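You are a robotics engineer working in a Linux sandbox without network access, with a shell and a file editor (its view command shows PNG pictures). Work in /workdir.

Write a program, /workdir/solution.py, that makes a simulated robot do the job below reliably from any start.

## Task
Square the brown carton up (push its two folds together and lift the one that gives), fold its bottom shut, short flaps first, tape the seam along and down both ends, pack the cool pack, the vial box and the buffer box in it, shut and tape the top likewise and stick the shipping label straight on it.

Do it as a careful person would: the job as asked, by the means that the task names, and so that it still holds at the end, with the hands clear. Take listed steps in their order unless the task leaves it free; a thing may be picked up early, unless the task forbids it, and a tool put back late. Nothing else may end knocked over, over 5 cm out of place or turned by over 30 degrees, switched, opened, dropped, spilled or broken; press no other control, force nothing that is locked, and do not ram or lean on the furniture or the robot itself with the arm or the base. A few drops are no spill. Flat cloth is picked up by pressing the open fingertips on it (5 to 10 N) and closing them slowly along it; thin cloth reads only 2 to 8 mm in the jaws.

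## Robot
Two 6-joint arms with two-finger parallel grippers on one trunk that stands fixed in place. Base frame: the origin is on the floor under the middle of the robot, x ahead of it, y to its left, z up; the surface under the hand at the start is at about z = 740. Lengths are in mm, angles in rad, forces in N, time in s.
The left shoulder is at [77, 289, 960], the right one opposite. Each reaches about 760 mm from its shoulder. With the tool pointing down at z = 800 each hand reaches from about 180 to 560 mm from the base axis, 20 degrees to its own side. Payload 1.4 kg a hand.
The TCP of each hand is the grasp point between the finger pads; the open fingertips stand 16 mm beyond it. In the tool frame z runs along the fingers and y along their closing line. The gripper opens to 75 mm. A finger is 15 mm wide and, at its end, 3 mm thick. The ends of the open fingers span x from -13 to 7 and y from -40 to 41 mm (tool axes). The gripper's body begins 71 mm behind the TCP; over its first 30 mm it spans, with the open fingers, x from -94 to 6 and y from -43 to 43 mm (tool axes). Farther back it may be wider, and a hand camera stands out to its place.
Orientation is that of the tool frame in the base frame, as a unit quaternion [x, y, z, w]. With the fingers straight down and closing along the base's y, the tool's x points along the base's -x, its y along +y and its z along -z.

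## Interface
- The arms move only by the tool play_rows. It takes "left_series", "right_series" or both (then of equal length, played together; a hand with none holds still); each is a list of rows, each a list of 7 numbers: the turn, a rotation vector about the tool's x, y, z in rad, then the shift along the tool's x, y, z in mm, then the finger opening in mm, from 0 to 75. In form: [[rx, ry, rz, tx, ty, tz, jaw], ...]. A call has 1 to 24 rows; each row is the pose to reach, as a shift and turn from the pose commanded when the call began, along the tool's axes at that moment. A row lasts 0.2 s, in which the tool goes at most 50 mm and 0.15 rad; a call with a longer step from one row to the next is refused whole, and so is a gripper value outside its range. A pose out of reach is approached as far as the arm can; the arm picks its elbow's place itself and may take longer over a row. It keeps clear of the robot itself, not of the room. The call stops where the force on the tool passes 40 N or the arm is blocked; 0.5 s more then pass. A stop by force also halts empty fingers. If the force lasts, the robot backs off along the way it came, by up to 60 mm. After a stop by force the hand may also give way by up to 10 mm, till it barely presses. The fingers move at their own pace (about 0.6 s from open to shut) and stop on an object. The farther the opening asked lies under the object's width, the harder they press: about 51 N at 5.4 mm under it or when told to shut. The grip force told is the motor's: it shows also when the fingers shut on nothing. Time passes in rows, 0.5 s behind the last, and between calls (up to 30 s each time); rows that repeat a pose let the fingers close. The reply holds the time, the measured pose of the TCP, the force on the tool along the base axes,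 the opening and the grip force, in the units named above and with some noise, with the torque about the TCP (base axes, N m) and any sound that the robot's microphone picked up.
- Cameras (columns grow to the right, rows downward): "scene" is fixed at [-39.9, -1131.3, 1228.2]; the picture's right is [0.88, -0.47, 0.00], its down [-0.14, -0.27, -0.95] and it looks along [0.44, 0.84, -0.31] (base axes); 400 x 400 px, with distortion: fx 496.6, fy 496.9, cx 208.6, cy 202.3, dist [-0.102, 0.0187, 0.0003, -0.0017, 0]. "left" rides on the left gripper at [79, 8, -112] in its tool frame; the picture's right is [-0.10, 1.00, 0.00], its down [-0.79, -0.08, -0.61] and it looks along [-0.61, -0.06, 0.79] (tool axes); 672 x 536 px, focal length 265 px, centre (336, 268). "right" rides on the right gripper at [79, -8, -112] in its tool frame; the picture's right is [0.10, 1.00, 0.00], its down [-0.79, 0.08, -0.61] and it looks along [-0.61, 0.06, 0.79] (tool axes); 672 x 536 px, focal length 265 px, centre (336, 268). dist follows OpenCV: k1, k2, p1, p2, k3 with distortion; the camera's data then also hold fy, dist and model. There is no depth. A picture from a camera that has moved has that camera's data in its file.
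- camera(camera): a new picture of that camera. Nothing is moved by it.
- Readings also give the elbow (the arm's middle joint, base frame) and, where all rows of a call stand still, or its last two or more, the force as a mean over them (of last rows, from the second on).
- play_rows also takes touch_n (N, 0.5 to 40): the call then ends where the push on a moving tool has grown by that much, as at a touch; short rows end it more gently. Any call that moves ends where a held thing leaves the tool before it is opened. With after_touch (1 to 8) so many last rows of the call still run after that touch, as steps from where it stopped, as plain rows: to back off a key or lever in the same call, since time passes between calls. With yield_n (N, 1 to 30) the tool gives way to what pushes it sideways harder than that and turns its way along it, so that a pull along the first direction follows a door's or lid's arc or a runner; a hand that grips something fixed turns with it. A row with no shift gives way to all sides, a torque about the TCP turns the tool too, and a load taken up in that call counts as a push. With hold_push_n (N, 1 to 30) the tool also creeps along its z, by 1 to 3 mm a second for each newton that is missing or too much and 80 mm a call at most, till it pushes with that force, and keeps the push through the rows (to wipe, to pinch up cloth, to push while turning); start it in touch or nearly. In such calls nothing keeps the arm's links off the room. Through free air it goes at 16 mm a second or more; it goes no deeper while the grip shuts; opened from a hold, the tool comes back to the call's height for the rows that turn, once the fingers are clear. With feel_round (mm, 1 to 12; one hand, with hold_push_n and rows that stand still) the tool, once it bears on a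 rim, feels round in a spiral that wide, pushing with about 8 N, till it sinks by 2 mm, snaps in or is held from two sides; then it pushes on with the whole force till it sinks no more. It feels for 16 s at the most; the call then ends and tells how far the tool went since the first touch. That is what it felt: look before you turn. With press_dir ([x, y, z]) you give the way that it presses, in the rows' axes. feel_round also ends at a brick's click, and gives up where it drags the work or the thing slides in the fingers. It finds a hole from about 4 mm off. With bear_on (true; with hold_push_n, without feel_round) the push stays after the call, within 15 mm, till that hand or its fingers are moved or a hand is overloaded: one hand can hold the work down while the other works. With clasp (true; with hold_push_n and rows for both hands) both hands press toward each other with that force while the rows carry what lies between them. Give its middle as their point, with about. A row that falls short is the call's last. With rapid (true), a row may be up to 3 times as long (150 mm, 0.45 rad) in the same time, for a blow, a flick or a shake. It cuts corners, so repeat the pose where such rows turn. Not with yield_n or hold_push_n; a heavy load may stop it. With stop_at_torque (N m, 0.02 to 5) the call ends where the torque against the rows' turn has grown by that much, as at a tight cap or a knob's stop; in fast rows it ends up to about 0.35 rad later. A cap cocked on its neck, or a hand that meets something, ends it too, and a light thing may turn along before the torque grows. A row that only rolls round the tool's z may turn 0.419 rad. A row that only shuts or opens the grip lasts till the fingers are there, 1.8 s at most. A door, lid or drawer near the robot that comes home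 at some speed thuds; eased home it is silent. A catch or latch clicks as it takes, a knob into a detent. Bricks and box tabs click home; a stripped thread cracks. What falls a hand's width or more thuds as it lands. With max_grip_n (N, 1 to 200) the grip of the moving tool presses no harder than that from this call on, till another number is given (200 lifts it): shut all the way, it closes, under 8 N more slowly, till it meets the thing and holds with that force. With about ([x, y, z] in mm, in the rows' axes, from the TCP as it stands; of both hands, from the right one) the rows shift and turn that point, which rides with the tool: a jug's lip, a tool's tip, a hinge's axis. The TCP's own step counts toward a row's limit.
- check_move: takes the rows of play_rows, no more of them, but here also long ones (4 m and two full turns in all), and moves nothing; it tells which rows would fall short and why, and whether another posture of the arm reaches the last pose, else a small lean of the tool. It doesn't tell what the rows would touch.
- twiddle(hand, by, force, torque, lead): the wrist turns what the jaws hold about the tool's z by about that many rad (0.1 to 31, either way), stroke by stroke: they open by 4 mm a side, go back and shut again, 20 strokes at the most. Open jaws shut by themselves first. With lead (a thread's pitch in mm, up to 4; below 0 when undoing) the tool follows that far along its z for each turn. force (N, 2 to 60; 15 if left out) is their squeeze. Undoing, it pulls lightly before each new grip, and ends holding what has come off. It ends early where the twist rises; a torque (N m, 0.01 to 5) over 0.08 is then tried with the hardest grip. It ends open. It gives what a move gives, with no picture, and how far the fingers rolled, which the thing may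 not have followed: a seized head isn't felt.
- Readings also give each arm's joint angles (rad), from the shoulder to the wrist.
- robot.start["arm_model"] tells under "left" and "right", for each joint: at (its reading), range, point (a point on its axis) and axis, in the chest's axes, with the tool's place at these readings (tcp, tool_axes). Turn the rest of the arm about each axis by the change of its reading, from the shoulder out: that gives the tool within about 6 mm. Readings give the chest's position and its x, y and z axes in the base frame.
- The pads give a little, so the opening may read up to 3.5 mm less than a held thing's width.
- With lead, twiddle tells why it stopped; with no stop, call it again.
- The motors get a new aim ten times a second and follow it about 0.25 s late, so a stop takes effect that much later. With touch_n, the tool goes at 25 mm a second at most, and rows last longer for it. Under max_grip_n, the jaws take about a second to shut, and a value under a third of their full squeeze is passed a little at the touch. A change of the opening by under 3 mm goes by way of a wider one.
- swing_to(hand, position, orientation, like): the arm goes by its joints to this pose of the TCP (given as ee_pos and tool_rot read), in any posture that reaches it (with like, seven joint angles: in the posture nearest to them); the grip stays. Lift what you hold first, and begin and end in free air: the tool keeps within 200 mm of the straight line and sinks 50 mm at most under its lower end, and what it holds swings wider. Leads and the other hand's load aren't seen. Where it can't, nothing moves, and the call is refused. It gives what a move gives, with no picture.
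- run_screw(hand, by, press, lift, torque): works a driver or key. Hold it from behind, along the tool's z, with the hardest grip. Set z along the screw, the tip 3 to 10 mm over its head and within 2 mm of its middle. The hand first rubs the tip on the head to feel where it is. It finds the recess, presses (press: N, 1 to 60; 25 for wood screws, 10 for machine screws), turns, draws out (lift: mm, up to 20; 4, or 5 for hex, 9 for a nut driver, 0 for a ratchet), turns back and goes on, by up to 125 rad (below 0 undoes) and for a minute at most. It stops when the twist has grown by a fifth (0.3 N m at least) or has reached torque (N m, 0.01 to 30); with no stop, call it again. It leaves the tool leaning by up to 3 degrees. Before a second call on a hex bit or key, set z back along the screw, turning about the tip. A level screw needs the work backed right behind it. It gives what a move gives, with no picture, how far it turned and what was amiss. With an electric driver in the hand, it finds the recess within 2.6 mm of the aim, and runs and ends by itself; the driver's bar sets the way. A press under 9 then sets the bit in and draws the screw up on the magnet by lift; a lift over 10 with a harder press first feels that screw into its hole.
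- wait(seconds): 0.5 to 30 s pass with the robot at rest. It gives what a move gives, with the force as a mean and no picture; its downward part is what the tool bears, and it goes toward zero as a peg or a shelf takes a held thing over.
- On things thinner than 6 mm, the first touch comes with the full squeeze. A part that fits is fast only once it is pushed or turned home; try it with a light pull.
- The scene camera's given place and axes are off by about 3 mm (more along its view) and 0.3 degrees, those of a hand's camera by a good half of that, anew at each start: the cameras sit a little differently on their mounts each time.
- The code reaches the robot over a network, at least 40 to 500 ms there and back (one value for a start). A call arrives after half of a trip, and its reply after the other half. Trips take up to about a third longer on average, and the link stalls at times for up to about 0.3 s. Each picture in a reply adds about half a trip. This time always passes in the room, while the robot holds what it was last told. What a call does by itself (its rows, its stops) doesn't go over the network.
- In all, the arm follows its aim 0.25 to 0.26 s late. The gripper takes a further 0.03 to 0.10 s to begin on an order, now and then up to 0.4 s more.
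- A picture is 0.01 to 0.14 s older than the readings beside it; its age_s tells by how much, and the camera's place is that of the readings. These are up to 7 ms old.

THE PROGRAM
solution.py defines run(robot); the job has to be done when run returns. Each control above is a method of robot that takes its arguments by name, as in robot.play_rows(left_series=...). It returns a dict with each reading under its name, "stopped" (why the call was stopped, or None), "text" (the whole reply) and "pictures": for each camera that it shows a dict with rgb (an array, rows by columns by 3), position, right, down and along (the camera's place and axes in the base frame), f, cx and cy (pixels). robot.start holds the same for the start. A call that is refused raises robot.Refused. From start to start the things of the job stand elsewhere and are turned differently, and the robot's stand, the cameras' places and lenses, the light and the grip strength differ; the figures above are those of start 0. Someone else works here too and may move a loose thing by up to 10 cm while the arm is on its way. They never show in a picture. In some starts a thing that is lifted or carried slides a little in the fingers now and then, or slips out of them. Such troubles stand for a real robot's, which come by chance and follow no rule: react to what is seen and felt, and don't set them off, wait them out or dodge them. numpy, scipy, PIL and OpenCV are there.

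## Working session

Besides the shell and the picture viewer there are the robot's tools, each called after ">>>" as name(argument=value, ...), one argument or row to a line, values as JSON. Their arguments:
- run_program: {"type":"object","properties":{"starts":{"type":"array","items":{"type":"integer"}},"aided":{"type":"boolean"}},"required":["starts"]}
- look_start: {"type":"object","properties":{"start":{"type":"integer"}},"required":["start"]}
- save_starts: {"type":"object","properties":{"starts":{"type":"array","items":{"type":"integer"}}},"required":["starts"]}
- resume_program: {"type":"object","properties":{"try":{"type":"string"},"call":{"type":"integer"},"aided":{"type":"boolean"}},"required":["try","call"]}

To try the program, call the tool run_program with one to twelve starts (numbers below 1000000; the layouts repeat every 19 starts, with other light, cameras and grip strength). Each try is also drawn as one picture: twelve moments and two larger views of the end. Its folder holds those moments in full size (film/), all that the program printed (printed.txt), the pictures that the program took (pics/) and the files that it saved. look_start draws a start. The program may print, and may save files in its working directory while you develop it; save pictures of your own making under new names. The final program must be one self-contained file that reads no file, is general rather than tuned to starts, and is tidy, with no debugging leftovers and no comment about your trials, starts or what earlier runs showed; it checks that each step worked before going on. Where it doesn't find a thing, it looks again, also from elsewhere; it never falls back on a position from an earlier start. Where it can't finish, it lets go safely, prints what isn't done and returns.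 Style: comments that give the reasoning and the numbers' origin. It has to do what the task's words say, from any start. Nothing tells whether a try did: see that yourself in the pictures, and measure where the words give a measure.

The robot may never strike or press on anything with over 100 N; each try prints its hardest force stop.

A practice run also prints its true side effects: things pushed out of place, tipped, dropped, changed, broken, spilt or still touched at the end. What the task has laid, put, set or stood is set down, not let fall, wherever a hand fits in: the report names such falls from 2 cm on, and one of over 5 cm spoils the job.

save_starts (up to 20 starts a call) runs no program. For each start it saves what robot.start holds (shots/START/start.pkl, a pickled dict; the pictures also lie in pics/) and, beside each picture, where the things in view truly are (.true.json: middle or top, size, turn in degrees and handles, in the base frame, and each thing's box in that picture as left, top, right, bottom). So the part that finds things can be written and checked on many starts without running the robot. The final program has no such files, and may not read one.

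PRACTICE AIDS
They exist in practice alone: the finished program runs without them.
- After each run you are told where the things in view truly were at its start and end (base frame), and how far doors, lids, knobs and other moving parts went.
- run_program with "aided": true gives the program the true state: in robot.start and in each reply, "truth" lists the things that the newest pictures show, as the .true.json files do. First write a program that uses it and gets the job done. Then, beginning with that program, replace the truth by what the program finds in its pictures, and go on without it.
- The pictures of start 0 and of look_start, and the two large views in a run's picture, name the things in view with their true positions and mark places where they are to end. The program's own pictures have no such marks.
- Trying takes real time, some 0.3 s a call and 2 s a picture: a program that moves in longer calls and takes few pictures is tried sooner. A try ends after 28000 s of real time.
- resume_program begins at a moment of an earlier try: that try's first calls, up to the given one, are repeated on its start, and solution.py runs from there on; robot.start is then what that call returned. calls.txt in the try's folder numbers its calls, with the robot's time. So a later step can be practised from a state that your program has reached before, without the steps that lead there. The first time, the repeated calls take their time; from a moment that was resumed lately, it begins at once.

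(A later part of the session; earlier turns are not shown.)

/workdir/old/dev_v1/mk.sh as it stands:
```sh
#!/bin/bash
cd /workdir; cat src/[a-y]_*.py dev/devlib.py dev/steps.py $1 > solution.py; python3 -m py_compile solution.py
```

>>> run_program(
  starts=[0,1,2,4,5,8,14,15,17,18],
  aided=true,
)

```text
start 0: the program ran to its end; ended at 1823 s after 799 calls; force stops 0; side effects: none; picture: runs/076_start0/film.png
truly, at the start (base frame, mm): brown carton middle [466.0, -112.0, 742.0], turned -85.0 degrees; cool pack middle [443.0, 202.0, 752.0], turned 0.0 degrees; brown carton inside top [422.0, -116.0, 818.0], turned -85.0 degrees; vial box middle [301.0, 139.0, 760.0], turned 96.0 degrees; buffer box middle [496.0, 102.0, 758.0], turned -125.0 degrees; shipping label middle [686.0, -386.0, 815.0], turned -78.0 degrees; brown carton front bottom flap middle [377.0, -119.0, 742.0], turned to 0.0 degrees (shut 90.0, open 0.0); brown carton left bottom flap middle [379.0, -84.0, 748.0], turned to 0.0 degrees (shut 90.0, open 0.0); brown carton back bottom flap middle [389.0, -269.0, 751.0], turned to 0.0 degrees (shut 90.0, open 0.0); brown carton left wall middle [463.0, -77.0, 748.0], turned to 2.0 degrees (shut 90.0, open 0.0); brown carton right bottom flap middle [396.0, -303.0, 744.0], turned to -0.0 degrees (shut 90.0, open 0.0); brown carton back wall middle [478.0, -262.0, 751.0], turned to 178.0 degrees (shut 90.0, open 0.0); brown carton right wall middle [481.0, -297.0, 744.0], turned to 2.0 degrees (shut 90.0, open 0.0); brown carton left top flap middle [548.0, -70.0, 748.0], turned to 0.0 degrees (shut 90.0, open 0.0); brown carton front top flap middle [555.0, -105.0, 742.0], turned to 0.0 degrees (shut 90.0, open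 0.0); brown carton back top flap middle [566.0, -254.0, 751.0], turned to 0.0 degrees (shut 90.0, open 0.0)
truly, at the end (base frame, mm): brown carton middle [443.0, 22.0, 792.0], turned -88.0 degrees; shipping label middle [328.0, 21.0, 845.0], turned 2.0 degrees; red tape gun middle [444.0, -502.0, 769.0], turned 12.0 degrees; brown carton left wall middle [362.0, 130.0, 792.0], turned to 89.8 degrees (shut 90.0, open 0.0); brown carton left top flap middle [363.0, 92.0, 839.0], turned to 89.8 degrees (shut 90.0, open 0.0); brown carton right wall middle [370.0, -93.0, 792.0], turned to 89.8 degrees (shut 90.0, open 0.0); brown carton right top flap middle [369.0, -55.0, 839.0], turned to 89.8 degrees (shut 90.0, open 0.0); brown carton back top flap middle [328.0, 17.0, 843.0], turned to 90.0 degrees (shut 90.0, open 0.0); brown carton front top flap middle [405.0, 20.0, 843.0], turned to 90.1 degrees (shut 90.0, open 0.0)
truly, parts that move: brown carton front bottom flap turns from 90 (shut) to 0 (open) degrees: 0 at the start, 0 to 90.8 on the way, 90 at the end; brown carton left bottom flap turns from 90 (shut) to 0 (open) degrees: 0 at the start, 0 to 146.3 on the way, 89.7 at the end; brown carton back bottom flap turns from 90 (shut) to 0 (open) degrees: 0 at the start, -0.6 to 90.9 on the way, 90 at the end; brown carton left wall turns from 90 (shut) to 0 (open) degrees: 2 at the start, 2 to 135 on the way, 89.8 at the end; brown carton right bottom flap turns from 90 (shut) to 0 (open) degrees: -0 at the start, -0 to 147.5 on the way, 89.7 at the end; brown carton back wall turns from 90 (shut) to 0 (open) degrees: 178 at the start, 45 to 178 on the way, 90.2 at the end; brown carton right wall turns from 90 (shut) to 0 (open) degrees: 2 at the start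, 2 to 135 on the way, 89.8 at the end; brown carton left top flap turns from 90 (shut) to 0 (open) degrees: 0 at the start, 0 to 101.6 on the way, 89.8 at the end
Trouble: the move was stopped: stopped in row 4 (left hand): the held thing left the tool; the commanded pose is now the measured one
The carton is packed, taped and labelled.

start 1: the program ran to its end; ended at 1058 s after 470 calls; force stops 0; side effects: none; picture: runs/076_start1/film.png
truly, at the start (base frame, mm): brown carton middle [388.0, -58.0, 742.0], turned -71.0 degrees; cool pack middle [566.0, 289.0, 752.0], turned 1.0 degrees; brown carton inside top [345.0, -72.0, 818.0], turned -71.0 degrees; vial box middle [351.0, 140.0, 760.0], turned -13.0 degrees; buffer box middle [521.0, 178.0, 758.0], turned -118.0 degrees; shipping label middle [612.0, -324.0, 815.0], turned -90.0 degrees; brown carton front bottom flap middle [304.0, -87.0, 742.0], turned to 0.0 degrees (shut 90.0, open 0.0); brown carton left bottom flap middle [296.0, -52.0, 748.0], turned to 0.0 degrees (shut 90.0, open 0.0); brown carton back bottom flap middle [352.0, -228.0, 751.0], turned to 0.0 degrees (shut 90.0, open 0.0); brown carton left wall middle [376.0, -25.0, 748.0], turned to 2.0 degrees (shut 90.0, open 0.0); brown carton right bottom flap middle [367.0, -260.0, 744.0], turned to -0.0 degrees (shut 90.0, open 0.0); brown carton back wall middle [436.0, -200.0, 751.0], turned to 178.0 degrees (shut 90.0, open 0.0); brown carton right wall middle [448.0, -233.0, 744.0], turned to 2.0 degrees (shut 90.0, open 0.0); brown carton left top flap middle [456.0, 3.0, 748.0], turned to 0.0 degrees (shut 90.0, open 0.0); brown carton front top flap middle [472.0, -29.0, 742.0], turned to 0.0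 degrees (shut 90.0, open 0.0); brown carton back top flap middle [520.0, -171.0, 751.0], turned to 0.0 degrees (shut 90.0, open 0.0)
truly, at the end (base frame, mm): brown carton middle [458.0, 9.0, 866.0], turned 94.0 degrees; cool pack middle [566.0, 289.0, 752.0], turned 1.0 degrees; brown carton inside top [382.0, 4.0, 911.0], turned 94.0 degrees; vial box middle [308.0, 254.0, 760.0], turned -90.0 degrees; buffer box middle [419.0, 342.0, 758.0], turned 179.0 degrees; shipping label middle [612.0, -324.0, 815.0], turned -90.0 degrees; red tape gun middle [388.0, -602.0, 789.0], turned 86.0 degrees; brown carton left wall middle [389.0, -105.0, 866.0], turned to 88.1 degrees (shut 90.0, open 0.0); brown carton left bottom flap middle [387.0, -67.0, 913.0], turned to 90.0 degrees (shut 90.0, open 0.0); brown carton right top flap middle [375.0, 118.0, 782.0], turned to -0.0 degrees (shut 90.0, open 0.0); brown carton left top flap middle [389.0, -105.0, 782.0], turned to -0.0 degrees (shut 90.0, open 0.0); label feeder middle [638.0, -324.0, 777.0], turned -90.0 degrees; brown carton back bottom flap middle [343.0, 7.0, 917.0], turned to 90.1 degrees (shut 90.0, open 0.0); brown carton front bottom flap middle [420.0, 7.0, 917.0], turned to 90.3 degrees (shut 90.0, open 0.0); brown carton back wall middle [305.0, 4.0, 866.0], turned to 91.9 degrees (shut 90.0, open 0.0)
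truly, parts that move: brown carton front bottom flap turns from 90 (shut) to 0 (open) degrees: 0 at the start, 0 to 90.4 on the way, 90.3 at the end; brown carton left bottom flap turns from 90 (shut) to 0 (open) degrees: 0 at the start, 0 to 142.8 on the way, 90 at the end; brown carton back bottom flap turns from 90 (shut) to 0 (open) degrees: 0 at the start, -0.6 to 90.4 on the way, 90.1 at the end; brown carton left wall turns from 90 (shut) to 0 (open) degrees: 2 at the start, 2 to 135 on the way, 88.1 at the end; brown carton right bottom flap turns from 90 (shut) to 0 (open) degrees: -0 at the start, -0 to 145.7 on the way, 90.1 at the end; brown carton back wall turns from 90 (shut) to 0 (open) degrees: 178 at the start, 45 to 178 on the way, 91.9 at the end; brown carton right wall turns from 90 (shut) to 0 (open) degrees: 2 at the start, 2 to 135 on the way, 88.1 at the end; brown carton left top flap turns from 90 (shut) to 0 (open) degrees: 0 at the start, 0 to 0 on the way, -0 at the end
Trouble: the move was stopped: stopped in row 11 (right hand): the held thing left the tool; the commanded pose is now the measured one
Trouble: the tape gun is not to be seen
Trouble: the tape gun is not to be seen
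Trouble: the tape gun is not to be seen
Trouble: the tape gun is not to be seen
Trouble: the tape gun is not to be seen
Not done: shutting and taping its bottom; turning it over; packing the three items; shutting and taping its top; sticking the label on; putting the tape gun back

start 2: the program ran to its end; ended at 1712 s after 727 calls; force stops 0; side effects: none; picture: runs/076_start2/film.png
truly, at the start (base frame, mm): brown carton middle [365.0, 75.0, 742.0], turned -90.0 degrees; cool pack middle [351.0, 405.0, 752.0], turned 39.0 degrees; brown carton inside top [320.0, 75.0, 818.0], turned -90.0 degrees; vial box middle [320.0, 260.0, 760.0], turned -2.0 degrees; buffer box middle [423.0, 245.0, 758.0], turned -100.0 degrees; shipping label middle [550.0, -225.0, 815.0], turned -90.0 degrees; brown carton back bottom flap middle [276.0, -75.0, 751.0], turned to 0.0 degrees (shut 90.0, open 0.0); brown carton right bottom flap middle [280.0, -110.0, 744.0], turned to -0.0 degrees (shut 90.0, open 0.0); brown carton front bottom flap middle [276.0, 75.0, 742.0], turned to 0.0 degrees (shut 90.0, open 0.0); brown carton back wall middle [365.0, -75.0, 751.0], turned to 178.0 degrees (shut 90.0, open 0.0); brown carton left bottom flap middle [280.0, 110.0, 748.0], turned to 0.0 degrees (shut 90.0, open 0.0); brown carton right wall middle [365.0, -110.0, 744.0], turned to 2.0 degrees (shut 90.0, open 0.0); brown carton left wall middle [365.0, 110.0, 748.0], turned to 2.0 degrees (shut 90.0, open 0.0); brown carton back top flap middle [454.0, -75.0, 751.0], turned to 0.0 degrees (shut 90.0, open 0.0); brown carton front top flap middle [454.0, 75.0, 742.0], turned to 0.0 degrees (shut 90.0, open 0.0); brown carton left top flap middle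 [450.0, 110.0, 748.0], turned to 0.0 degrees (shut 90.0, open 0.0)
truly, at the end (base frame, mm): brown carton middle [444.0, 30.0, 792.0], turned -89.0 degrees; shipping label middle [334.0, 30.0, 845.0], turned 1.0 degrees; red tape gun middle [389.0, -351.0, 769.0], turned 10.0 degrees; brown carton left wall middle [365.0, 140.0, 792.0], turned to 89.9 degrees (shut 90.0, open 0.0); brown carton left top flap middle [365.0, 102.0, 839.0], turned to 89.8 degrees (shut 90.0, open 0.0); rotor bucket middle [525.0, -650.0, 784.0], turned -95.0 degrees; label feeder middle [576.0, -225.0, 777.0], turned -90.0 degrees; brown carton right wall middle [369.0, -84.0, 792.0], turned to 89.9 degrees (shut 90.0, open 0.0); brown carton right top flap middle [368.0, -45.0, 839.0], turned to 89.8 degrees (shut 90.0, open 0.0); brown carton back top flap middle [328.0, 28.0, 843.0], turned to 90.0 degrees (shut 90.0, open 0.0); brown carton front top flap middle [405.0, 29.0, 843.0], turned to 90.1 degrees (shut 90.0, open 0.0); rotor bucket middle [525.0, -733.0, 784.0], turned -90.0 degrees
truly, parts that move: brown carton back bottom flap turns from 90 (shut) to 0 (open) degrees: 0 at the start, -1 to 90.8 on the way, 90 at the end; brown carton right bottom flap turns from 90 (shut) to 0 (open) degrees: -0 at the start, -0 to 143.5 on the way, 89.7 at the end; brown carton front bottom flap turns from 90 (shut) to 0 (open) degrees: 0 at the start, 0 to 90.7 on the way, 90 at the end; brown carton back wall turns from 90 (shut) to 0 (open) degrees: 178 at the start, 45 to 178 on the way, 90.1 at the end; brown carton left bottom flap turns from 90 (shut) to 0 (open) degrees: 0 at the start, 0 to 146.8 on the way, 89.7 at the end; brown carton right wall turns from 90 (shut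) to 0 (open) degrees: 2 at the start, 2 to 135 on the way, 89.9 at the end; brown carton left wall turns from 90 (shut) to 0 (open) degrees: 2 at the start, 2 to 135 on the way, 89.9 at the end; brown carton back top flap turns from 90 (shut) to 0 (open) degrees: 0 at the start, -2 to 90.4 on the way, 90 at the end
The carton is packed, taped and labelled.

start 4: the program ran to its end; ended at 1628 s after 865 calls; force stops 0; side effects: none; picture: runs/076_start4/film.png
truly, at the start (base frame, mm): brown carton middle [328.0, -5.0, 742.0], turned -59.0 degrees; cool pack middle [499.0, 390.0, 752.0], turned -15.0 degrees; brown carton inside top [290.0, -29.0, 818.0], turned -59.0 degrees; vial box middle [318.0, 234.0, 760.0], turned 121.0 degrees; buffer box middle [530.0, 56.0, 758.0], turned 2.0 degrees; shipping label middle [559.0, -269.0, 815.0], turned -93.0 degrees; brown carton back bottom flap middle [330.0, -180.0, 751.0], turned to 0.0 degrees (shut 90.0, open 0.0); brown carton back wall middle [406.0, -133.0, 751.0], turned to 178.0 degrees (shut 90.0, open 0.0); brown carton front bottom flap middle [252.0, -52.0, 742.0], turned to 0.0 degrees (shut 90.0, open 0.0); brown carton right bottom flap middle [352.0, -208.0, 744.0], turned to -0.0 degrees (shut 90.0, open 0.0); brown carton left bottom flap middle [237.0, -20.0, 748.0], turned to 0.0 degrees (shut 90.0, open 0.0); brown carton right wall middle [424.0, -163.0, 744.0], turned to 2.0 degrees (shut 90.0, open 0.0); brown carton left wall middle [309.0, 25.0, 748.0], turned to 2.0 degrees (shut 90.0, open 0.0); brown carton back top flap middle [482.0, -87.0, 751.0], turned to 0.0 degrees (shut 90.0, open 0.0); brown carton left top flap middle [382.0, 69.0, 748.0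], turned to 0.0 degrees (shut 90.0, open 0.0); brown carton front top flap middle [403.0, 41.0, 742.0], turned to 0.0 degrees (shut 90.0, open 0.0)
truly, at the end (base frame, mm): brown carton middle [442.0, 21.0, 792.0], turned -88.0 degrees; shipping label middle [328.0, 21.0, 845.0], turned 2.0 degrees; red tape gun middle [460.0, -425.0, 769.0], turned -13.0 degrees; brown carton left wall middle [362.0, 130.0, 792.0], turned to 89.5 degrees (shut 90.0, open 0.0); brown carton left top flap middle [363.0, 92.0, 839.0], turned to 89.8 degrees (shut 90.0, open 0.0); label feeder middle [585.0, -270.0, 777.0], turned -93.0 degrees; brown carton right wall middle [368.0, -94.0, 792.0], turned to 89.5 degrees (shut 90.0, open 0.0); brown carton right top flap middle [367.0, -56.0, 839.0], turned to 89.8 degrees (shut 90.0, open 0.0); rotor bucket middle [525.0, -700.0, 784.0], turned -95.0 degrees; brown carton back top flap middle [326.0, 17.0, 843.0], turned to 90.0 degrees (shut 90.0, open 0.0); brown carton front top flap middle [403.0, 20.0, 843.0], turned to 90.2 degrees (shut 90.0, open 0.0)
truly, parts that move: brown carton back bottom flap turns from 90 (shut) to 0 (open) degrees: 0 at the start, -0.4 to 90.9 on the way, 90 at the end; brown carton back wall turns from 90 (shut) to 0 (open) degrees: 178 at the start, 45 to 178 on the way, 90.5 at the end; brown carton front bottom flap turns from 90 (shut) to 0 (open) degrees: 0 at the start, 0 to 90.7 on the way, 90 at the end; brown carton right bottom flap turns from 90 (shut) to 0 (open) degrees: -0 at the start, -0 to 149.6 on the way, 89.7 at the end; brown carton left bottom flap turns from 90 (shut) to 0 (open) degrees: 0 at the start, 0 to 145.4 on the way, 89.7 at the end; brown carton right wall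 turns from 90 (shut) to 0 (open) degrees: 2 at the start, 2 to 135 on the way, 89.5 at the end; brown carton left wall turns from 90 (shut) to 0 (open) degrees: 2 at the start, 2 to 135 on the way, 89.5 at the end; brown carton back top flap turns from 90 (shut) to 0 (open) degrees: 0 at the start, -2 to 90.3 on the way, 90 at the end
Trouble: the vial box is not to be seen
The carton is packed, taped and labelled.

start 5: the program ran to its end; ended at 1055 s after 537 calls; force stops 0; side effects: none; picture: runs/076_start5/film.png
truly, at the start (base frame, mm): brown carton middle [450.0, -10.0, 742.0], turned -88.0 degrees; cool pack middle [457.0, 330.0, 752.0], turned -12.0 degrees; brown carton inside top [405.0, -12.0, 818.0], turned -88.0 degrees; vial box middle [437.0, 212.0, 760.0], turned -17.0 degrees; buffer box middle [648.0, 206.0, 758.0], turned -141.0 degrees; shipping label middle [650.0, -275.0, 815.0], turned -90.0 degrees; brown carton back bottom flap middle [367.0, -163.0, 751.0], turned to 0.0 degrees (shut 90.0, open 0.0); brown carton front bottom flap middle [361.0, -14.0, 742.0], turned to 0.0 degrees (shut 90.0, open 0.0); brown carton left bottom flap middle [364.0, 22.0, 748.0], turned to 0.0 degrees (shut 90.0, open 0.0); brown carton right bottom flap middle [372.0, -198.0, 744.0], turned to -0.0 degrees (shut 90.0, open 0.0); brown carton left wall middle [449.0, 25.0, 748.0], turned to 2.0 degrees (shut 90.0, open 0.0); brown carton back wall middle [455.0, -160.0, 751.0], turned to 178.0 degrees (shut 90.0, open 0.0); brown carton right wall middle [457.0, -195.0, 744.0], turned to 2.0 degrees (shut 90.0, open 0.0); brown carton left top flap middle [534.0, 28.0, 748.0], turned to 0.0 degrees (shut 90.0, open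 0.0); brown carton back top flap middle [544.0, -157.0, 751.0], turned to 0.0 degrees (shut 90.0, open 0.0); brown carton front top flap middle [539.0, -7.0, 742.0], turned to 0.0 degrees (shut 90.0, open 0.0)
truly, at the end (base frame, mm): brown carton middle [296.0, 23.0, 792.0], turned 91.0 degrees; vial box middle [348.0, 21.0, 767.0], turned -90.0 degrees; buffer box middle [648.0, 206.0, 758.0], turned -141.0 degrees; shipping label middle [650.0, -275.0, 815.0], turned -90.0 degrees; red tape gun middle [489.0, -403.0, 769.0], turned 9.0 degrees; brown carton right top flap middle [372.0, 135.0, 877.0], turned to 1.5 degrees (shut 90.0, open 0.0); brown carton left top flap middle [374.0, -87.0, 877.0], turned to 1.5 degrees (shut 90.0, open 0.0); brown carton right wall middle [372.0, 136.0, 792.0], turned to 90.1 degrees (shut 90.0, open 0.0); brown carton left wall middle [374.0, -88.0, 792.0], turned to 90.1 degrees (shut 90.0, open 0.0); brown carton front top flap middle [297.0, 23.0, 881.0], turned to 0.8 degrees (shut 90.0, open 0.0); brown carton back top flap middle [450.0, 24.0, 881.0], turned to -0.7 degrees (shut 90.0, open 0.0); label feeder middle [676.0, -275.0, 777.0], turned -90.0 degrees
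truly, parts that move: brown carton back bottom flap turns from 90 (shut) to 0 (open) degrees: 0 at the start, -0.6 to 90.7 on the way, 90.1 at the end; brown carton front bottom flap turns from 90 (shut) to 0 (open) degrees: 0 at the start, 0 to 90.6 on the way, 90.4 at the end; brown carton left bottom flap turns from 90 (shut) to 0 (open) degrees: 0 at the start, 0 to 146.2 on the way, 90.1 at the end; brown carton right bottom flap turns from 90 (shut) to 0 (open) degrees: -0 at the start, -0 to 146.6 on the way, 90.1 at the end; brown carton left wall turns from 90 (shut) to 0 (open) degrees: 2 at the start, 2 to 135 on the way, 90.1 at the end; brown carton back wall turns from 90 (shut) to 0 (open) degrees: 178 at the start, 45 to 178 on the way, 89.9 at the end; brown carton right wall turns from 90 (shut) to 0 (open) degrees: 2 at the start, 2 to 135 on the way, 90.1 at the end; brown carton left top flap turns from 90 (shut) to 0 (open) degrees: 0 at the start, 0 to 2.1 on the way, 1.5 at the end
Trouble: the vial box has slipped out
Trouble: the buffer box is not where it was
Trouble: the buffer box is not where it was
Trouble: the buffer box is not where it was
Trouble: the buffer box is not where it was
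Trouble: the buffer box is not where it was
Trouble: the buffer box is not where it was
Not done: packing the three items; shutting and taping its top; sticking the label on

start 8: the program ran to its end; ended at 1683 s after 739 calls; force stops 0; side effects: none; picture: runs/076_start8/film.png
truly, at the start (base frame, mm): brown carton middle [470.0, 58.0, 742.0], turned -99.0 degrees; cool pack middle [601.0, 330.0, 752.0], turned 84.0 degrees; brown carton inside top [426.0, 65.0, 818.0], turned -99.0 degrees; vial box middle [384.0, 228.0, 760.0], turned -180.0 degrees; buffer box middle [500.0, 381.0, 758.0], turned 89.0 degrees; shipping label middle [642.0, -241.0, 815.0], turned -82.0 degrees; brown carton back bottom flap middle [359.0, -76.0, 751.0], turned to 0.0 degrees (shut 90.0, open 0.0); brown carton left bottom flap middle [392.0, 106.0, 748.0], turned to 0.0 degrees (shut 90.0, open 0.0); brown carton front bottom flap middle [383.0, 72.0, 742.0], turned to 0.0 degrees (shut 90.0, open 0.0); brown carton left wall middle [476.0, 93.0, 748.0], turned to 2.0 degrees (shut 90.0, open 0.0); brown carton back wall middle [447.0, -90.0, 751.0], turned to 178.0 degrees (shut 90.0, open 0.0); red tape gun middle [427.0, -278.0, 769.0], turned 12.0 degrees; brown carton left top flap middle [560.0, 79.0, 748.0], turned to 0.0 degrees (shut 90.0, open 0.0); brown carton back top flap middle [535.0, -104.0, 751.0], turned to 0.0 degrees (shut 90.0, open 0.0); brown carton front top flap middle [558.0, 44.0, 742.0], turned to 0.0 degrees (shut 90.0, open 0.0); leaflet middle [752.0, 152.0, 873.0], turned -89.0 degrees
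truly, at the end (base frame, mm): brown carton middle [442.0, 24.0, 792.0], turned -88.0 degrees; shipping label middle [326.0, 22.0, 845.0], turned 3.0 degrees; red tape gun middle [429.0, -277.0, 769.0], turned 13.0 degrees; brown carton left wall middle [360.0, 131.0, 792.0], turned to 88.9 degrees (shut 90.0, open 0.0); brown carton left top flap middle [362.0, 93.0, 839.0], turned to 89.8 degrees (shut 90.0, open 0.0); brown carton right wall middle [370.0, -93.0, 792.0], turned to 88.9 degrees (shut 90.0, open 0.0); brown carton right top flap middle [367.0, -55.0, 839.0], turned to 89.8 degrees (shut 90.0, open 0.0); rotor bucket middle [575.0, -650.0, 784.0], turned -95.0 degrees; brown carton back top flap middle [326.0, 16.0, 843.0], turned to 89.9 degrees (shut 90.0, open 0.0); brown carton front top flap middle [403.0, 22.0, 843.0], turned to 90.1 degrees (shut 90.0, open 0.0)
truly, parts that move: brown carton back bottom flap turns from 90 (shut) to 0 (open) degrees: 0 at the start, -1.1 to 90.6 on the way, 90 at the end; brown carton left bottom flap turns from 90 (shut) to 0 (open) degrees: 0 at the start, 0 to 143.3 on the way, 89.7 at the end; brown carton front bottom flap turns from 90 (shut) to 0 (open) degrees: 0 at the start, 0 to 90.4 on the way, 90 at the end; brown carton left wall turns from 90 (shut) to 0 (open) degrees: 2 at the start, 2 to 135 on the way, 88.9 at the end; brown carton back wall turns from 90 (shut) to 0 (open) degrees: 178 at the start, 45 to 178 on the way, 91.1 at the end; brown carton left top flap turns from 90 (shut) to 0 (open) degrees: 0 at the start, 0 to 101.6 on the way, 89.8 at the end; brown carton back top flap turns from 90 (shut) to 0 (open) degrees: 0 at the start, -1.9 to 90.4 on the way, 89.9 at the end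; brown carton front top flap turns from 90 (shut) to 0 (open) degrees: 0 at the start, -2.3 to 90.3 on the way, 90.1 at the end
The carton is packed, taped and labelled.

start 14: the program ran to its end; ended at 688 s after 351 calls; force stops 0; side effects: none; picture: runs/076_start14/film.png
truly, at the start (base frame, mm): brown carton middle [445.0, 120.0, 742.0], turned -88.0 degrees; cool pack middle [386.0, 321.0, 752.0], turned -14.0 degrees; brown carton inside top [400.0, 118.0, 818.0], turned -88.0 degrees; vial box middle [267.0, 296.0, 760.0], turned 81.0 degrees; buffer box middle [544.0, 335.0, 758.0], turned 97.0 degrees; shipping label middle [493.0, -216.0, 815.0], turned -111.0 degrees; brown carton back bottom flap middle [361.0, -33.0, 751.0], turned to 0.0 degrees (shut 90.0, open 0.0); brown carton front bottom flap middle [356.0, 117.0, 742.0], turned to 0.0 degrees (shut 90.0, open 0.0); brown carton left bottom flap middle [359.0, 152.0, 748.0], turned to 0.0 degrees (shut 90.0, open 0.0); brown carton back wall middle [450.0, -30.0, 751.0], turned to 178.0 degrees (shut 90.0, open 0.0); brown carton left wall middle [444.0, 155.0, 748.0], turned to 2.0 degrees (shut 90.0, open 0.0); brown carton back top flap middle [539.0, -27.0, 751.0], turned to 0.0 degrees (shut 90.0, open 0.0); brown carton front top flap middle [534.0, 122.0, 742.0], turned to 0.0 degrees (shut 90.0, open 0.0); brown carton left top flap middle [529.0, 157.0, 748.0], turned to 0.0 degrees (shut 90.0, open 0.0); label feeder middle [517.0, -225.0, 777.0], turned -111.0 degrees
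truly, at the end (base frame, mm): brown carton middle [274.0, 22.0, 742.0], turned -83.0 degrees; cool pack middle [461.0, 254.0, 752.0], turned -89.0 degrees; brown carton inside top [230.0, 17.0, 818.0], turned -83.0 degrees; vial box middle [325.0, 421.0, 760.0], turned 0.0 degrees; buffer box middle [544.0, 335.0, 758.0], turned 97.0 degrees; shipping label middle [493.0, -216.0, 815.0], turned -111.0 degrees; red tape gun middle [447.0, -414.0, 769.0], turned -2.0 degrees; label feeder middle [517.0, -225.0, 777.0], turned -111.0 degrees; brown carton right wall middle [298.0, -161.0, 744.0], turned to 2.1 degrees (shut 90.0, open 0.0); brown carton right top flap middle [382.0, -150.0, 745.0], turned to 0.7 degrees (shut 90.0, open 0.0); brown carton back wall middle [294.0, -126.0, 751.0], turned to 177.9 degrees (shut 90.0, open 0.0); brown carton back top flap middle [382.0, -115.0, 752.0], turned to -0.8 degrees (shut 90.0, open 0.0); brown carton back bottom flap middle [206.0, -138.0, 751.0], turned to 0.5 degrees (shut 90.0, open 0.0); rotor bucket middle [525.0, -700.0, 784.0], turned -95.0 degrees; brown carton left top flap middle [354.0, 68.0, 749.0], turned to -0.4 degrees (shut 90.0, open 0.0)
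truly, parts that move: brown carton back bottom flap turns from 90 (shut) to 0 (open) degrees: 0 at the start, 0 to 4.9 on the way, 0.5 at the end; brown carton front bottom flap turns from 90 (shut) to 0 (open) degrees: 0 at the start, 0 to 1.4 on the way, 0.7 at the end; brown carton left bottom flap turns from 90 (shut) to 0 (open) degrees: 0 at the start, -0.8 to 0 on the way, -0.3 at the end; brown carton back wall turns from 90 (shut) to 0 (open) degrees: 178 at the start, 161.4 to 178 on the way, 177.9 at the end; brown carton left wall turns from 90 (shut) to 0 (open) degrees: 2 at the start, 2 to 18.6 on the way, 2.1 at the end; brown carton back top flap turns from 90 (shut) to 0 (open) degrees: 0 at the start, -0.8 to 0 on the way, -0.8 at the end; brown carton front top flap turns from 90 (shut) to 0 (open) degrees: 0 at the start, 0 to 0.7 on the way, 0.7 at the end; brown carton left top flap turns from 90 (shut) to 0 (open) degrees: 0 at the start, -0.5 to 0 on the way, -0.4 at the end
Trouble: the move was stopped: out of reach
Trouble: the move was stopped: out of reach
Trouble: the move was stopped: out of reach
Not done: squaring the carton up; shutting and taping its bottom; turning it over; packing the three items; shutting and taping its top; sticking the label on

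start 15: the program ran to its end; ended at 1693 s after 1001 calls; force stops 0; side effects: none; picture: runs/076_start15/film.png
truly, at the start (base frame, mm): brown carton middle [372.0, -136.0, 742.0], turned -69.0 degrees; cool pack middle [387.0, 201.0, 752.0], turned -125.0 degrees; brown carton inside top [330.0, -152.0, 818.0], turned -69.0 degrees; vial box middle [321.0, 57.0, 760.0], turned -23.0 degrees; buffer box middle [508.0, 124.0, 758.0], turned 127.0 degrees; shipping label middle [568.0, -421.0, 815.0], turned -88.0 degrees; brown carton front bottom flap middle [289.0, -167.0, 742.0], turned to 0.0 degrees (shut 90.0, open 0.0); brown carton left bottom flap middle [280.0, -133.0, 748.0], turned to 0.0 degrees (shut 90.0, open 0.0); brown carton back bottom flap middle [342.0, -308.0, 751.0], turned to 0.0 degrees (shut 90.0, open 0.0); brown carton left wall middle [359.0, -103.0, 748.0], turned to 2.0 degrees (shut 90.0, open 0.0); brown carton back wall middle [425.0, -276.0, 751.0], turned to 178.0 degrees (shut 90.0, open 0.0); brown carton right bottom flap middle [359.0, -339.0, 744.0], turned to -0.0 degrees (shut 90.0, open 0.0); brown carton front top flap middle [455.0, -104.0, 742.0], turned to 0.0 degrees (shut 90.0, open 0.0); brown carton left top flap middle [439.0, -73.0, 748.0], turned to 0.0 degrees (shut 90.0, open 0.0); brown carton back top flap middle [508.0, -244.0, 751.0], turned to 0.0 degrees (shut 90.0, open 0.0); label feeder middle [594.0, -420.0, 777.0], turned -88.0 degrees
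truly, at the end (base frame, mm): brown carton middle [378.0, -14.0, 742.0], turned -89.0 degrees; cool pack middle [453.0, 278.0, 752.0], turned -180.0 degrees; brown carton inside top [333.0, -15.0, 818.0], turned -89.0 degrees; vial box middle [562.0, 238.0, 760.0], turned 90.0 degrees; buffer box middle [298.0, 254.0, 758.0], turned 91.0 degrees; shipping label middle [568.0, -421.0, 815.0], turned -88.0 degrees; red tape gun middle [327.0, -470.0, 769.0], turned 55.0 degrees; brown carton right wall middle [380.0, -199.0, 744.0], turned to 2.0 degrees (shut 90.0, open 0.0); brown carton right top flap middle [465.0, -198.0, 744.0], turned to -0.0 degrees (shut 90.0, open 0.0); brown carton right bottom flap middle [295.0, -200.0, 744.0], turned to 0.0 degrees (shut 90.0, open 0.0); brown carton back wall middle [379.0, -164.0, 751.0], turned to 178.0 degrees (shut 90.0, open 0.0); brown carton left top flap middle [463.0, 22.0, 748.0], turned to 0.0 degrees (shut 90.0, open 0.0); brown carton back top flap middle [468.0, -163.0, 751.0], turned to 0.0 degrees (shut 90.0, open 0.0); brown carton back bottom flap middle [291.0, -165.0, 751.0], turned to 0.0 degrees (shut 90.0, open 0.0); brown carton left wall middle [378.0, 21.0, 748.0], turned to 2.0 degrees (shut 90.0, open 0.0); label feeder middle [594.0, -420.0, 777.0], turned -88.0 degrees
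truly, parts that move: brown carton front bottom flap turns from 90 (shut) to 0 (open) degrees: 0 at the start, 0 to 0.1 on the way, 0.1 at the end; brown carton left bottom flap turns from 90 (shut) to 0 (open) degrees: 0 at the start, 0 to 0 on the way, 0 at the end; brown carton back bottom flap turns from 90 (shut) to 0 (open) degrees: 0 at the start, 0 to 0 on the way, 0 at the end; brown carton left wall turns from 90 (shut) to 0 (open) degrees: 2 at the start, 2 to 2 on the way, 2 at the end; brown carton back wall turns from 90 (shut) to 0 (open) degrees: 178 at the start, 178 to 178 on the way, 178 at the end; brown carton right bottom flap turns from 90 (shut) to 0 (open) degrees: -0 at the start, -0 to -0 on the way, 0 at the end; brown carton front top flap turns from 90 (shut) to 0 (open) degrees: 0 at the start, 0 to 0.1 on the way, 0.1 at the end; brown carton left top flap turns from 90 (shut) to 0 (open) degrees: 0 at the start, 0 to 0 on the way, 0 at the end
Trouble: the table cannot be cleared
dev stop

start 17: the program ran to its end; ended at 992 s after 462 calls; force stops 0; side effects: none; picture: runs/076_start17/film.png
truly, at the start (base frame, mm): brown carton middle [393.0, -149.0, 742.0], turned -77.0 degrees; cool pack middle [232.0, 78.0, 752.0], turned 159.0 degrees; brown carton inside top [350.0, -159.0, 818.0], turned -77.0 degrees; vial box middle [474.0, 169.0, 760.0], turned 21.0 degrees; buffer box middle [362.0, 43.0, 758.0], turned -100.0 degrees; shipping label middle [538.0, -459.0, 815.0], turned -87.0 degrees; brown carton back bottom flap middle [340.0, -315.0, 751.0], turned to 0.0 degrees (shut 90.0, open 0.0); brown carton front bottom flap middle [307.0, -169.0, 742.0], turned to 0.0 degrees (shut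 90.0, open 0.0); brown carton left bottom flap middle [302.0, -134.0, 748.0], turned to 0.0 degrees (shut 90.0, open 0.0); brown carton right bottom flap middle [352.0, -348.0, 744.0], turned to -0.0 degrees (shut 90.0, open 0.0); brown carton back wall middle [427.0, -295.0, 751.0], turned to 178.0 degrees (shut 90.0, open 0.0); brown carton left wall middle [385.0, -115.0, 748.0], turned to 2.0 degrees (shut 90.0, open 0.0); brown carton right wall middle [435.0, -329.0, 744.0], turned to 2.0 degrees (shut 90.0, open 0.0); brown carton left top flap middle [468.0, -95.0, 748.0], turned to 0.0 degrees (shut 90.0, open 0.0); brown carton back top flap middle [514.0, -275.0, 751.0], turned to 0.0 degrees (shut 90.0, open 0.0); brown carton front top flap middle [480.0, -129.0, 742.0], turned to 0.0 degrees (shut 90.0, open 0.0)
truly, at the end (base frame, mm): brown carton middle [297.0, 18.0, 792.0], turned 90.0 degrees; cool pack middle [218.0, 139.0, 752.0], turned -161.0 degrees; vial box middle [547.0, 242.0, 760.0], turned 46.0 degrees; buffer box middle [308.0, 243.0, 758.0], turned -90.0 degrees; shipping label middle [538.0, -459.0, 815.0], turned -87.0 degrees; red tape gun middle [338.0, -591.0, 769.0], turned 8.0 degrees; brown carton right top flap middle [374.0, 129.0, 877.0], turned to 1.5 degrees (shut 90.0, open 0.0); label feeder middle [564.0, -458.0, 777.0], turned -87.0 degrees; brown carton left top flap middle [375.0, -92.0, 877.0], turned to 1.4 degrees (shut 90.0, open 0.0); brown carton right wall middle [374.0, 130.0, 792.0], turned to 90.0 degrees (shut 90.0, open 0.0); brown carton left wall middle [375.0, -93.0, 792.0], turned to 90.0 degrees (shut 90.0, open 0.0); brown carton front top flap middle [298.0, 18.0, 881.0], turned to 1.0 degrees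 (shut 90.0, open 0.0); brown carton right bottom flap middle [374.0, 92.0, 746.0], turned to 90.0 degrees (shut 90.0, open 0.0); brown carton back top flap middle [452.0, 19.0, 881.0], turned to -1.2 degrees (shut 90.0, open 0.0)
truly, parts that move: brown carton back bottom flap turns from 90 (shut) to 0 (open) degrees: 0 at the start, -1.2 to 90.7 on the way, 90 at the end; brown carton front bottom flap turns from 90 (shut) to 0 (open) degrees: 0 at the start, 0 to 90.4 on the way, 90.3 at the end; brown carton left bottom flap turns from 90 (shut) to 0 (open) degrees: 0 at the start, 0 to 146.3 on the way, 90 at the end; brown carton right bottom flap turns from 90 (shut) to 0 (open) degrees: -0 at the start, -0 to 144.9 on the way, 90 at the end; brown carton back wall turns from 90 (shut) to 0 (open) degrees: 178 at the start, 45 to 178 on the way, 90 at the end; brown carton left wall turns from 90 (shut) to 0 (open) degrees: 2 at the start, 2 to 135 on the way, 90 at the end; brown carton right wall turns from 90 (shut) to 0 (open) degrees: 2 at the start, 2 to 135 on the way, 90 at the end; brown carton left top flap turns from 90 (shut) to 0 (open) degrees: 0 at the start, 0 to 2.2 on the way, 1.4 at the end
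Trouble: the cool pack cannot be taken
Trouble: the cool pack cannot be taken
Trouble: the cool pack cannot be taken
Not done: packing the three items; shutting and taping its top; sticking the label on

start 18: the program ran to its end; ended at 1616 s after 853 calls; force stops 0; side effects: none; picture: runs/076_start18/film.png
truly, at the start (base frame, mm): cool pack middle [370.0, 245.0, 752.0], turned -133.0 degrees; brown carton inside top [424.0, -61.0, 818.0], turned 173.0 degrees; vial box middle [511.0, 230.0, 760.0], turned -157.0 degrees; buffer box middle [479.0, 85.0, 758.0], turned 167.0 degrees; shipping label middle [596.0, -311.0, 815.0], turned -57.0 degrees; brown carton back wall middle [270.0, -88.0, 751.0], turned to 178.0 degrees (shut 90.0, open 0.0); brown carton back top flap middle [260.0, -177.0, 751.0], turned to 0.0 degrees (shut 90.0, open 0.0); brown carton right top flap middle [226.0, -169.0, 744.0], turned to -0.0 degrees (shut 90.0, open 0.0); brown carton back bottom flap middle [281.0, 0.0, 751.0], turned to 0.0 degrees (shut 90.0, open 0.0); brown carton front top flap middle [409.0, -194.0, 742.0], turned to 0.0 degrees (shut 90.0, open 0.0); brown carton left wall middle [454.0, -110.0, 748.0], turned to 2.0 degrees (shut 90.0, open 0.0); brown carton right bottom flap middle [245.0, 0.0, 744.0], turned to -0.0 degrees (shut 90.0, open 0.0); brown carton left top flap middle [444.0, -194.0, 748.0], turned to 0.0 degrees (shut 90.0, open 0.0); brown carton front bottom flap middle [429.0, -17.0, 742.0], turned to 0.0 degrees (shut 90.0, open 0.0); brown carton left bottom flap middle [464.0, -25.0, 748.0], turned to 0.0 degrees (shut 90.0, open 0.0); red tape gun middle [391.0, -361.0, 769.0], turned 4.0 degrees
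truly, at the end (base frame, mm): brown carton middle [442.0, 23.0, 792.0], turned -87.0 degrees; shipping label middle [330.0, 20.0, 845.0], turned 2.0 degrees; red tape gun middle [394.0, -362.0, 769.0], turned 4.0 degrees; brown carton left wall middle [360.0, 131.0, 792.0], turned to 89.7 degrees (shut 90.0, open 0.0); brown carton left top flap middle [362.0, 93.0, 839.0], turned to 89.9 degrees (shut 90.0, open 0.0); label feeder middle [618.0, -296.0, 777.0], turned -57.0 degrees; brown carton right wall middle [371.0, -93.0, 792.0], turned to 89.7 degrees (shut 90.0, open 0.0); brown carton right top flap middle [369.0, -55.0, 839.0], turned to 89.9 degrees (shut 90.0, open 0.0); rotor bucket middle [525.0, -700.0, 784.0], turned -95.0 degrees; brown carton back top flap middle [327.0, 17.0, 843.0], turned to 90.1 degrees (shut 90.0, open 0.0); brown carton front top flap middle [404.0, 21.0, 843.0], turned to 90.2 degrees (shut 90.0, open 0.0)
truly, parts that move: brown carton back wall turns from 90 (shut) to 0 (open) degrees: 178 at the start, 45 to 178 on the way, 90.3 at the end; brown carton back top flap turns from 90 (shut) to 0 (open) degrees: 0 at the start, -1.5 to 90.3 on the way, 90.1 at the end; brown carton right top flap turns from 90 (shut) to 0 (open) degrees: -0 at the start, -0.1 to 101.1 on the way, 89.9 at the end; brown carton back bottom flap turns from 90 (shut) to 0 (open) degrees: 0 at the start, -0.4 to 90.8 on the way, 90 at the end; brown carton front top flap turns from 90 (shut) to 0 (open) degrees: 0 at the start, -3.5 to 90.4 on the way, 90.2 at the end; brown carton left wall turns from 90 (shut) to 0 (open) degrees: 2 at the start, 2 to 135 on the way, 89.7 at the end; brown carton right bottom flap turns from 90 (shut) to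 0 (open) degrees: -0 at the start, -0 to 145.9 on the way, 89.7 at the end; brown carton left top flap turns from 90 (shut) to 0 (open) degrees: 0 at the start, 0 to 101.8 on the way, 89.9 at the end
Trouble: the vial box is not to be seen
The carton is packed, taped and labelled.
```

```bash
cd /workdir && wc -l src/*.py && ls runs | tail -15 && cat dev/lg.sh && cat dev/mk.sh
```

```text
   483 src/a_motion.py
   183 src/b_room.py
   166 src/c_sight.py
   257 src/d_shapes.py
   120 src/e_calibration.py
   183 src/f_finding.py
   157 src/g_looking.py
   105 src/h_handling.py
   347 src/i_carton.py
   166 src/j_tape.py
   132 src/k_packing.py
   106 src/l_label.py
   213 src/m_plan.py
   154 src/z_job.py
  2772 total
075_start15
075_start16
075_start3
075_start7
075_start9
076_start0
076_start1
076_start14
076_start15
076_start17
076_start18
076_start2
076_start4
076_start5
076_start8
#!/bin/bash
# lg.sh RUN START [from-call] [to-call]
awk -v a=${3:-72} -v b=${4:-9999} '{n=substr($1,2)+0; if(n>=a && n<=b) print}' /workdir/runs/$1_start$2/log.txt | grep -v "pick True\|> pick\|> put\|= refind\|> let_go" | sed 's/the move was stopped: //; s/; the commanded pose is now the measured one//; s/  */ /g' | cut -c1-${W:-210}
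#!/bin/bash
cd /workdir; cat src/*.py dev/harness.py $1 > solution.py; python3 -m py_compile solution.py
```

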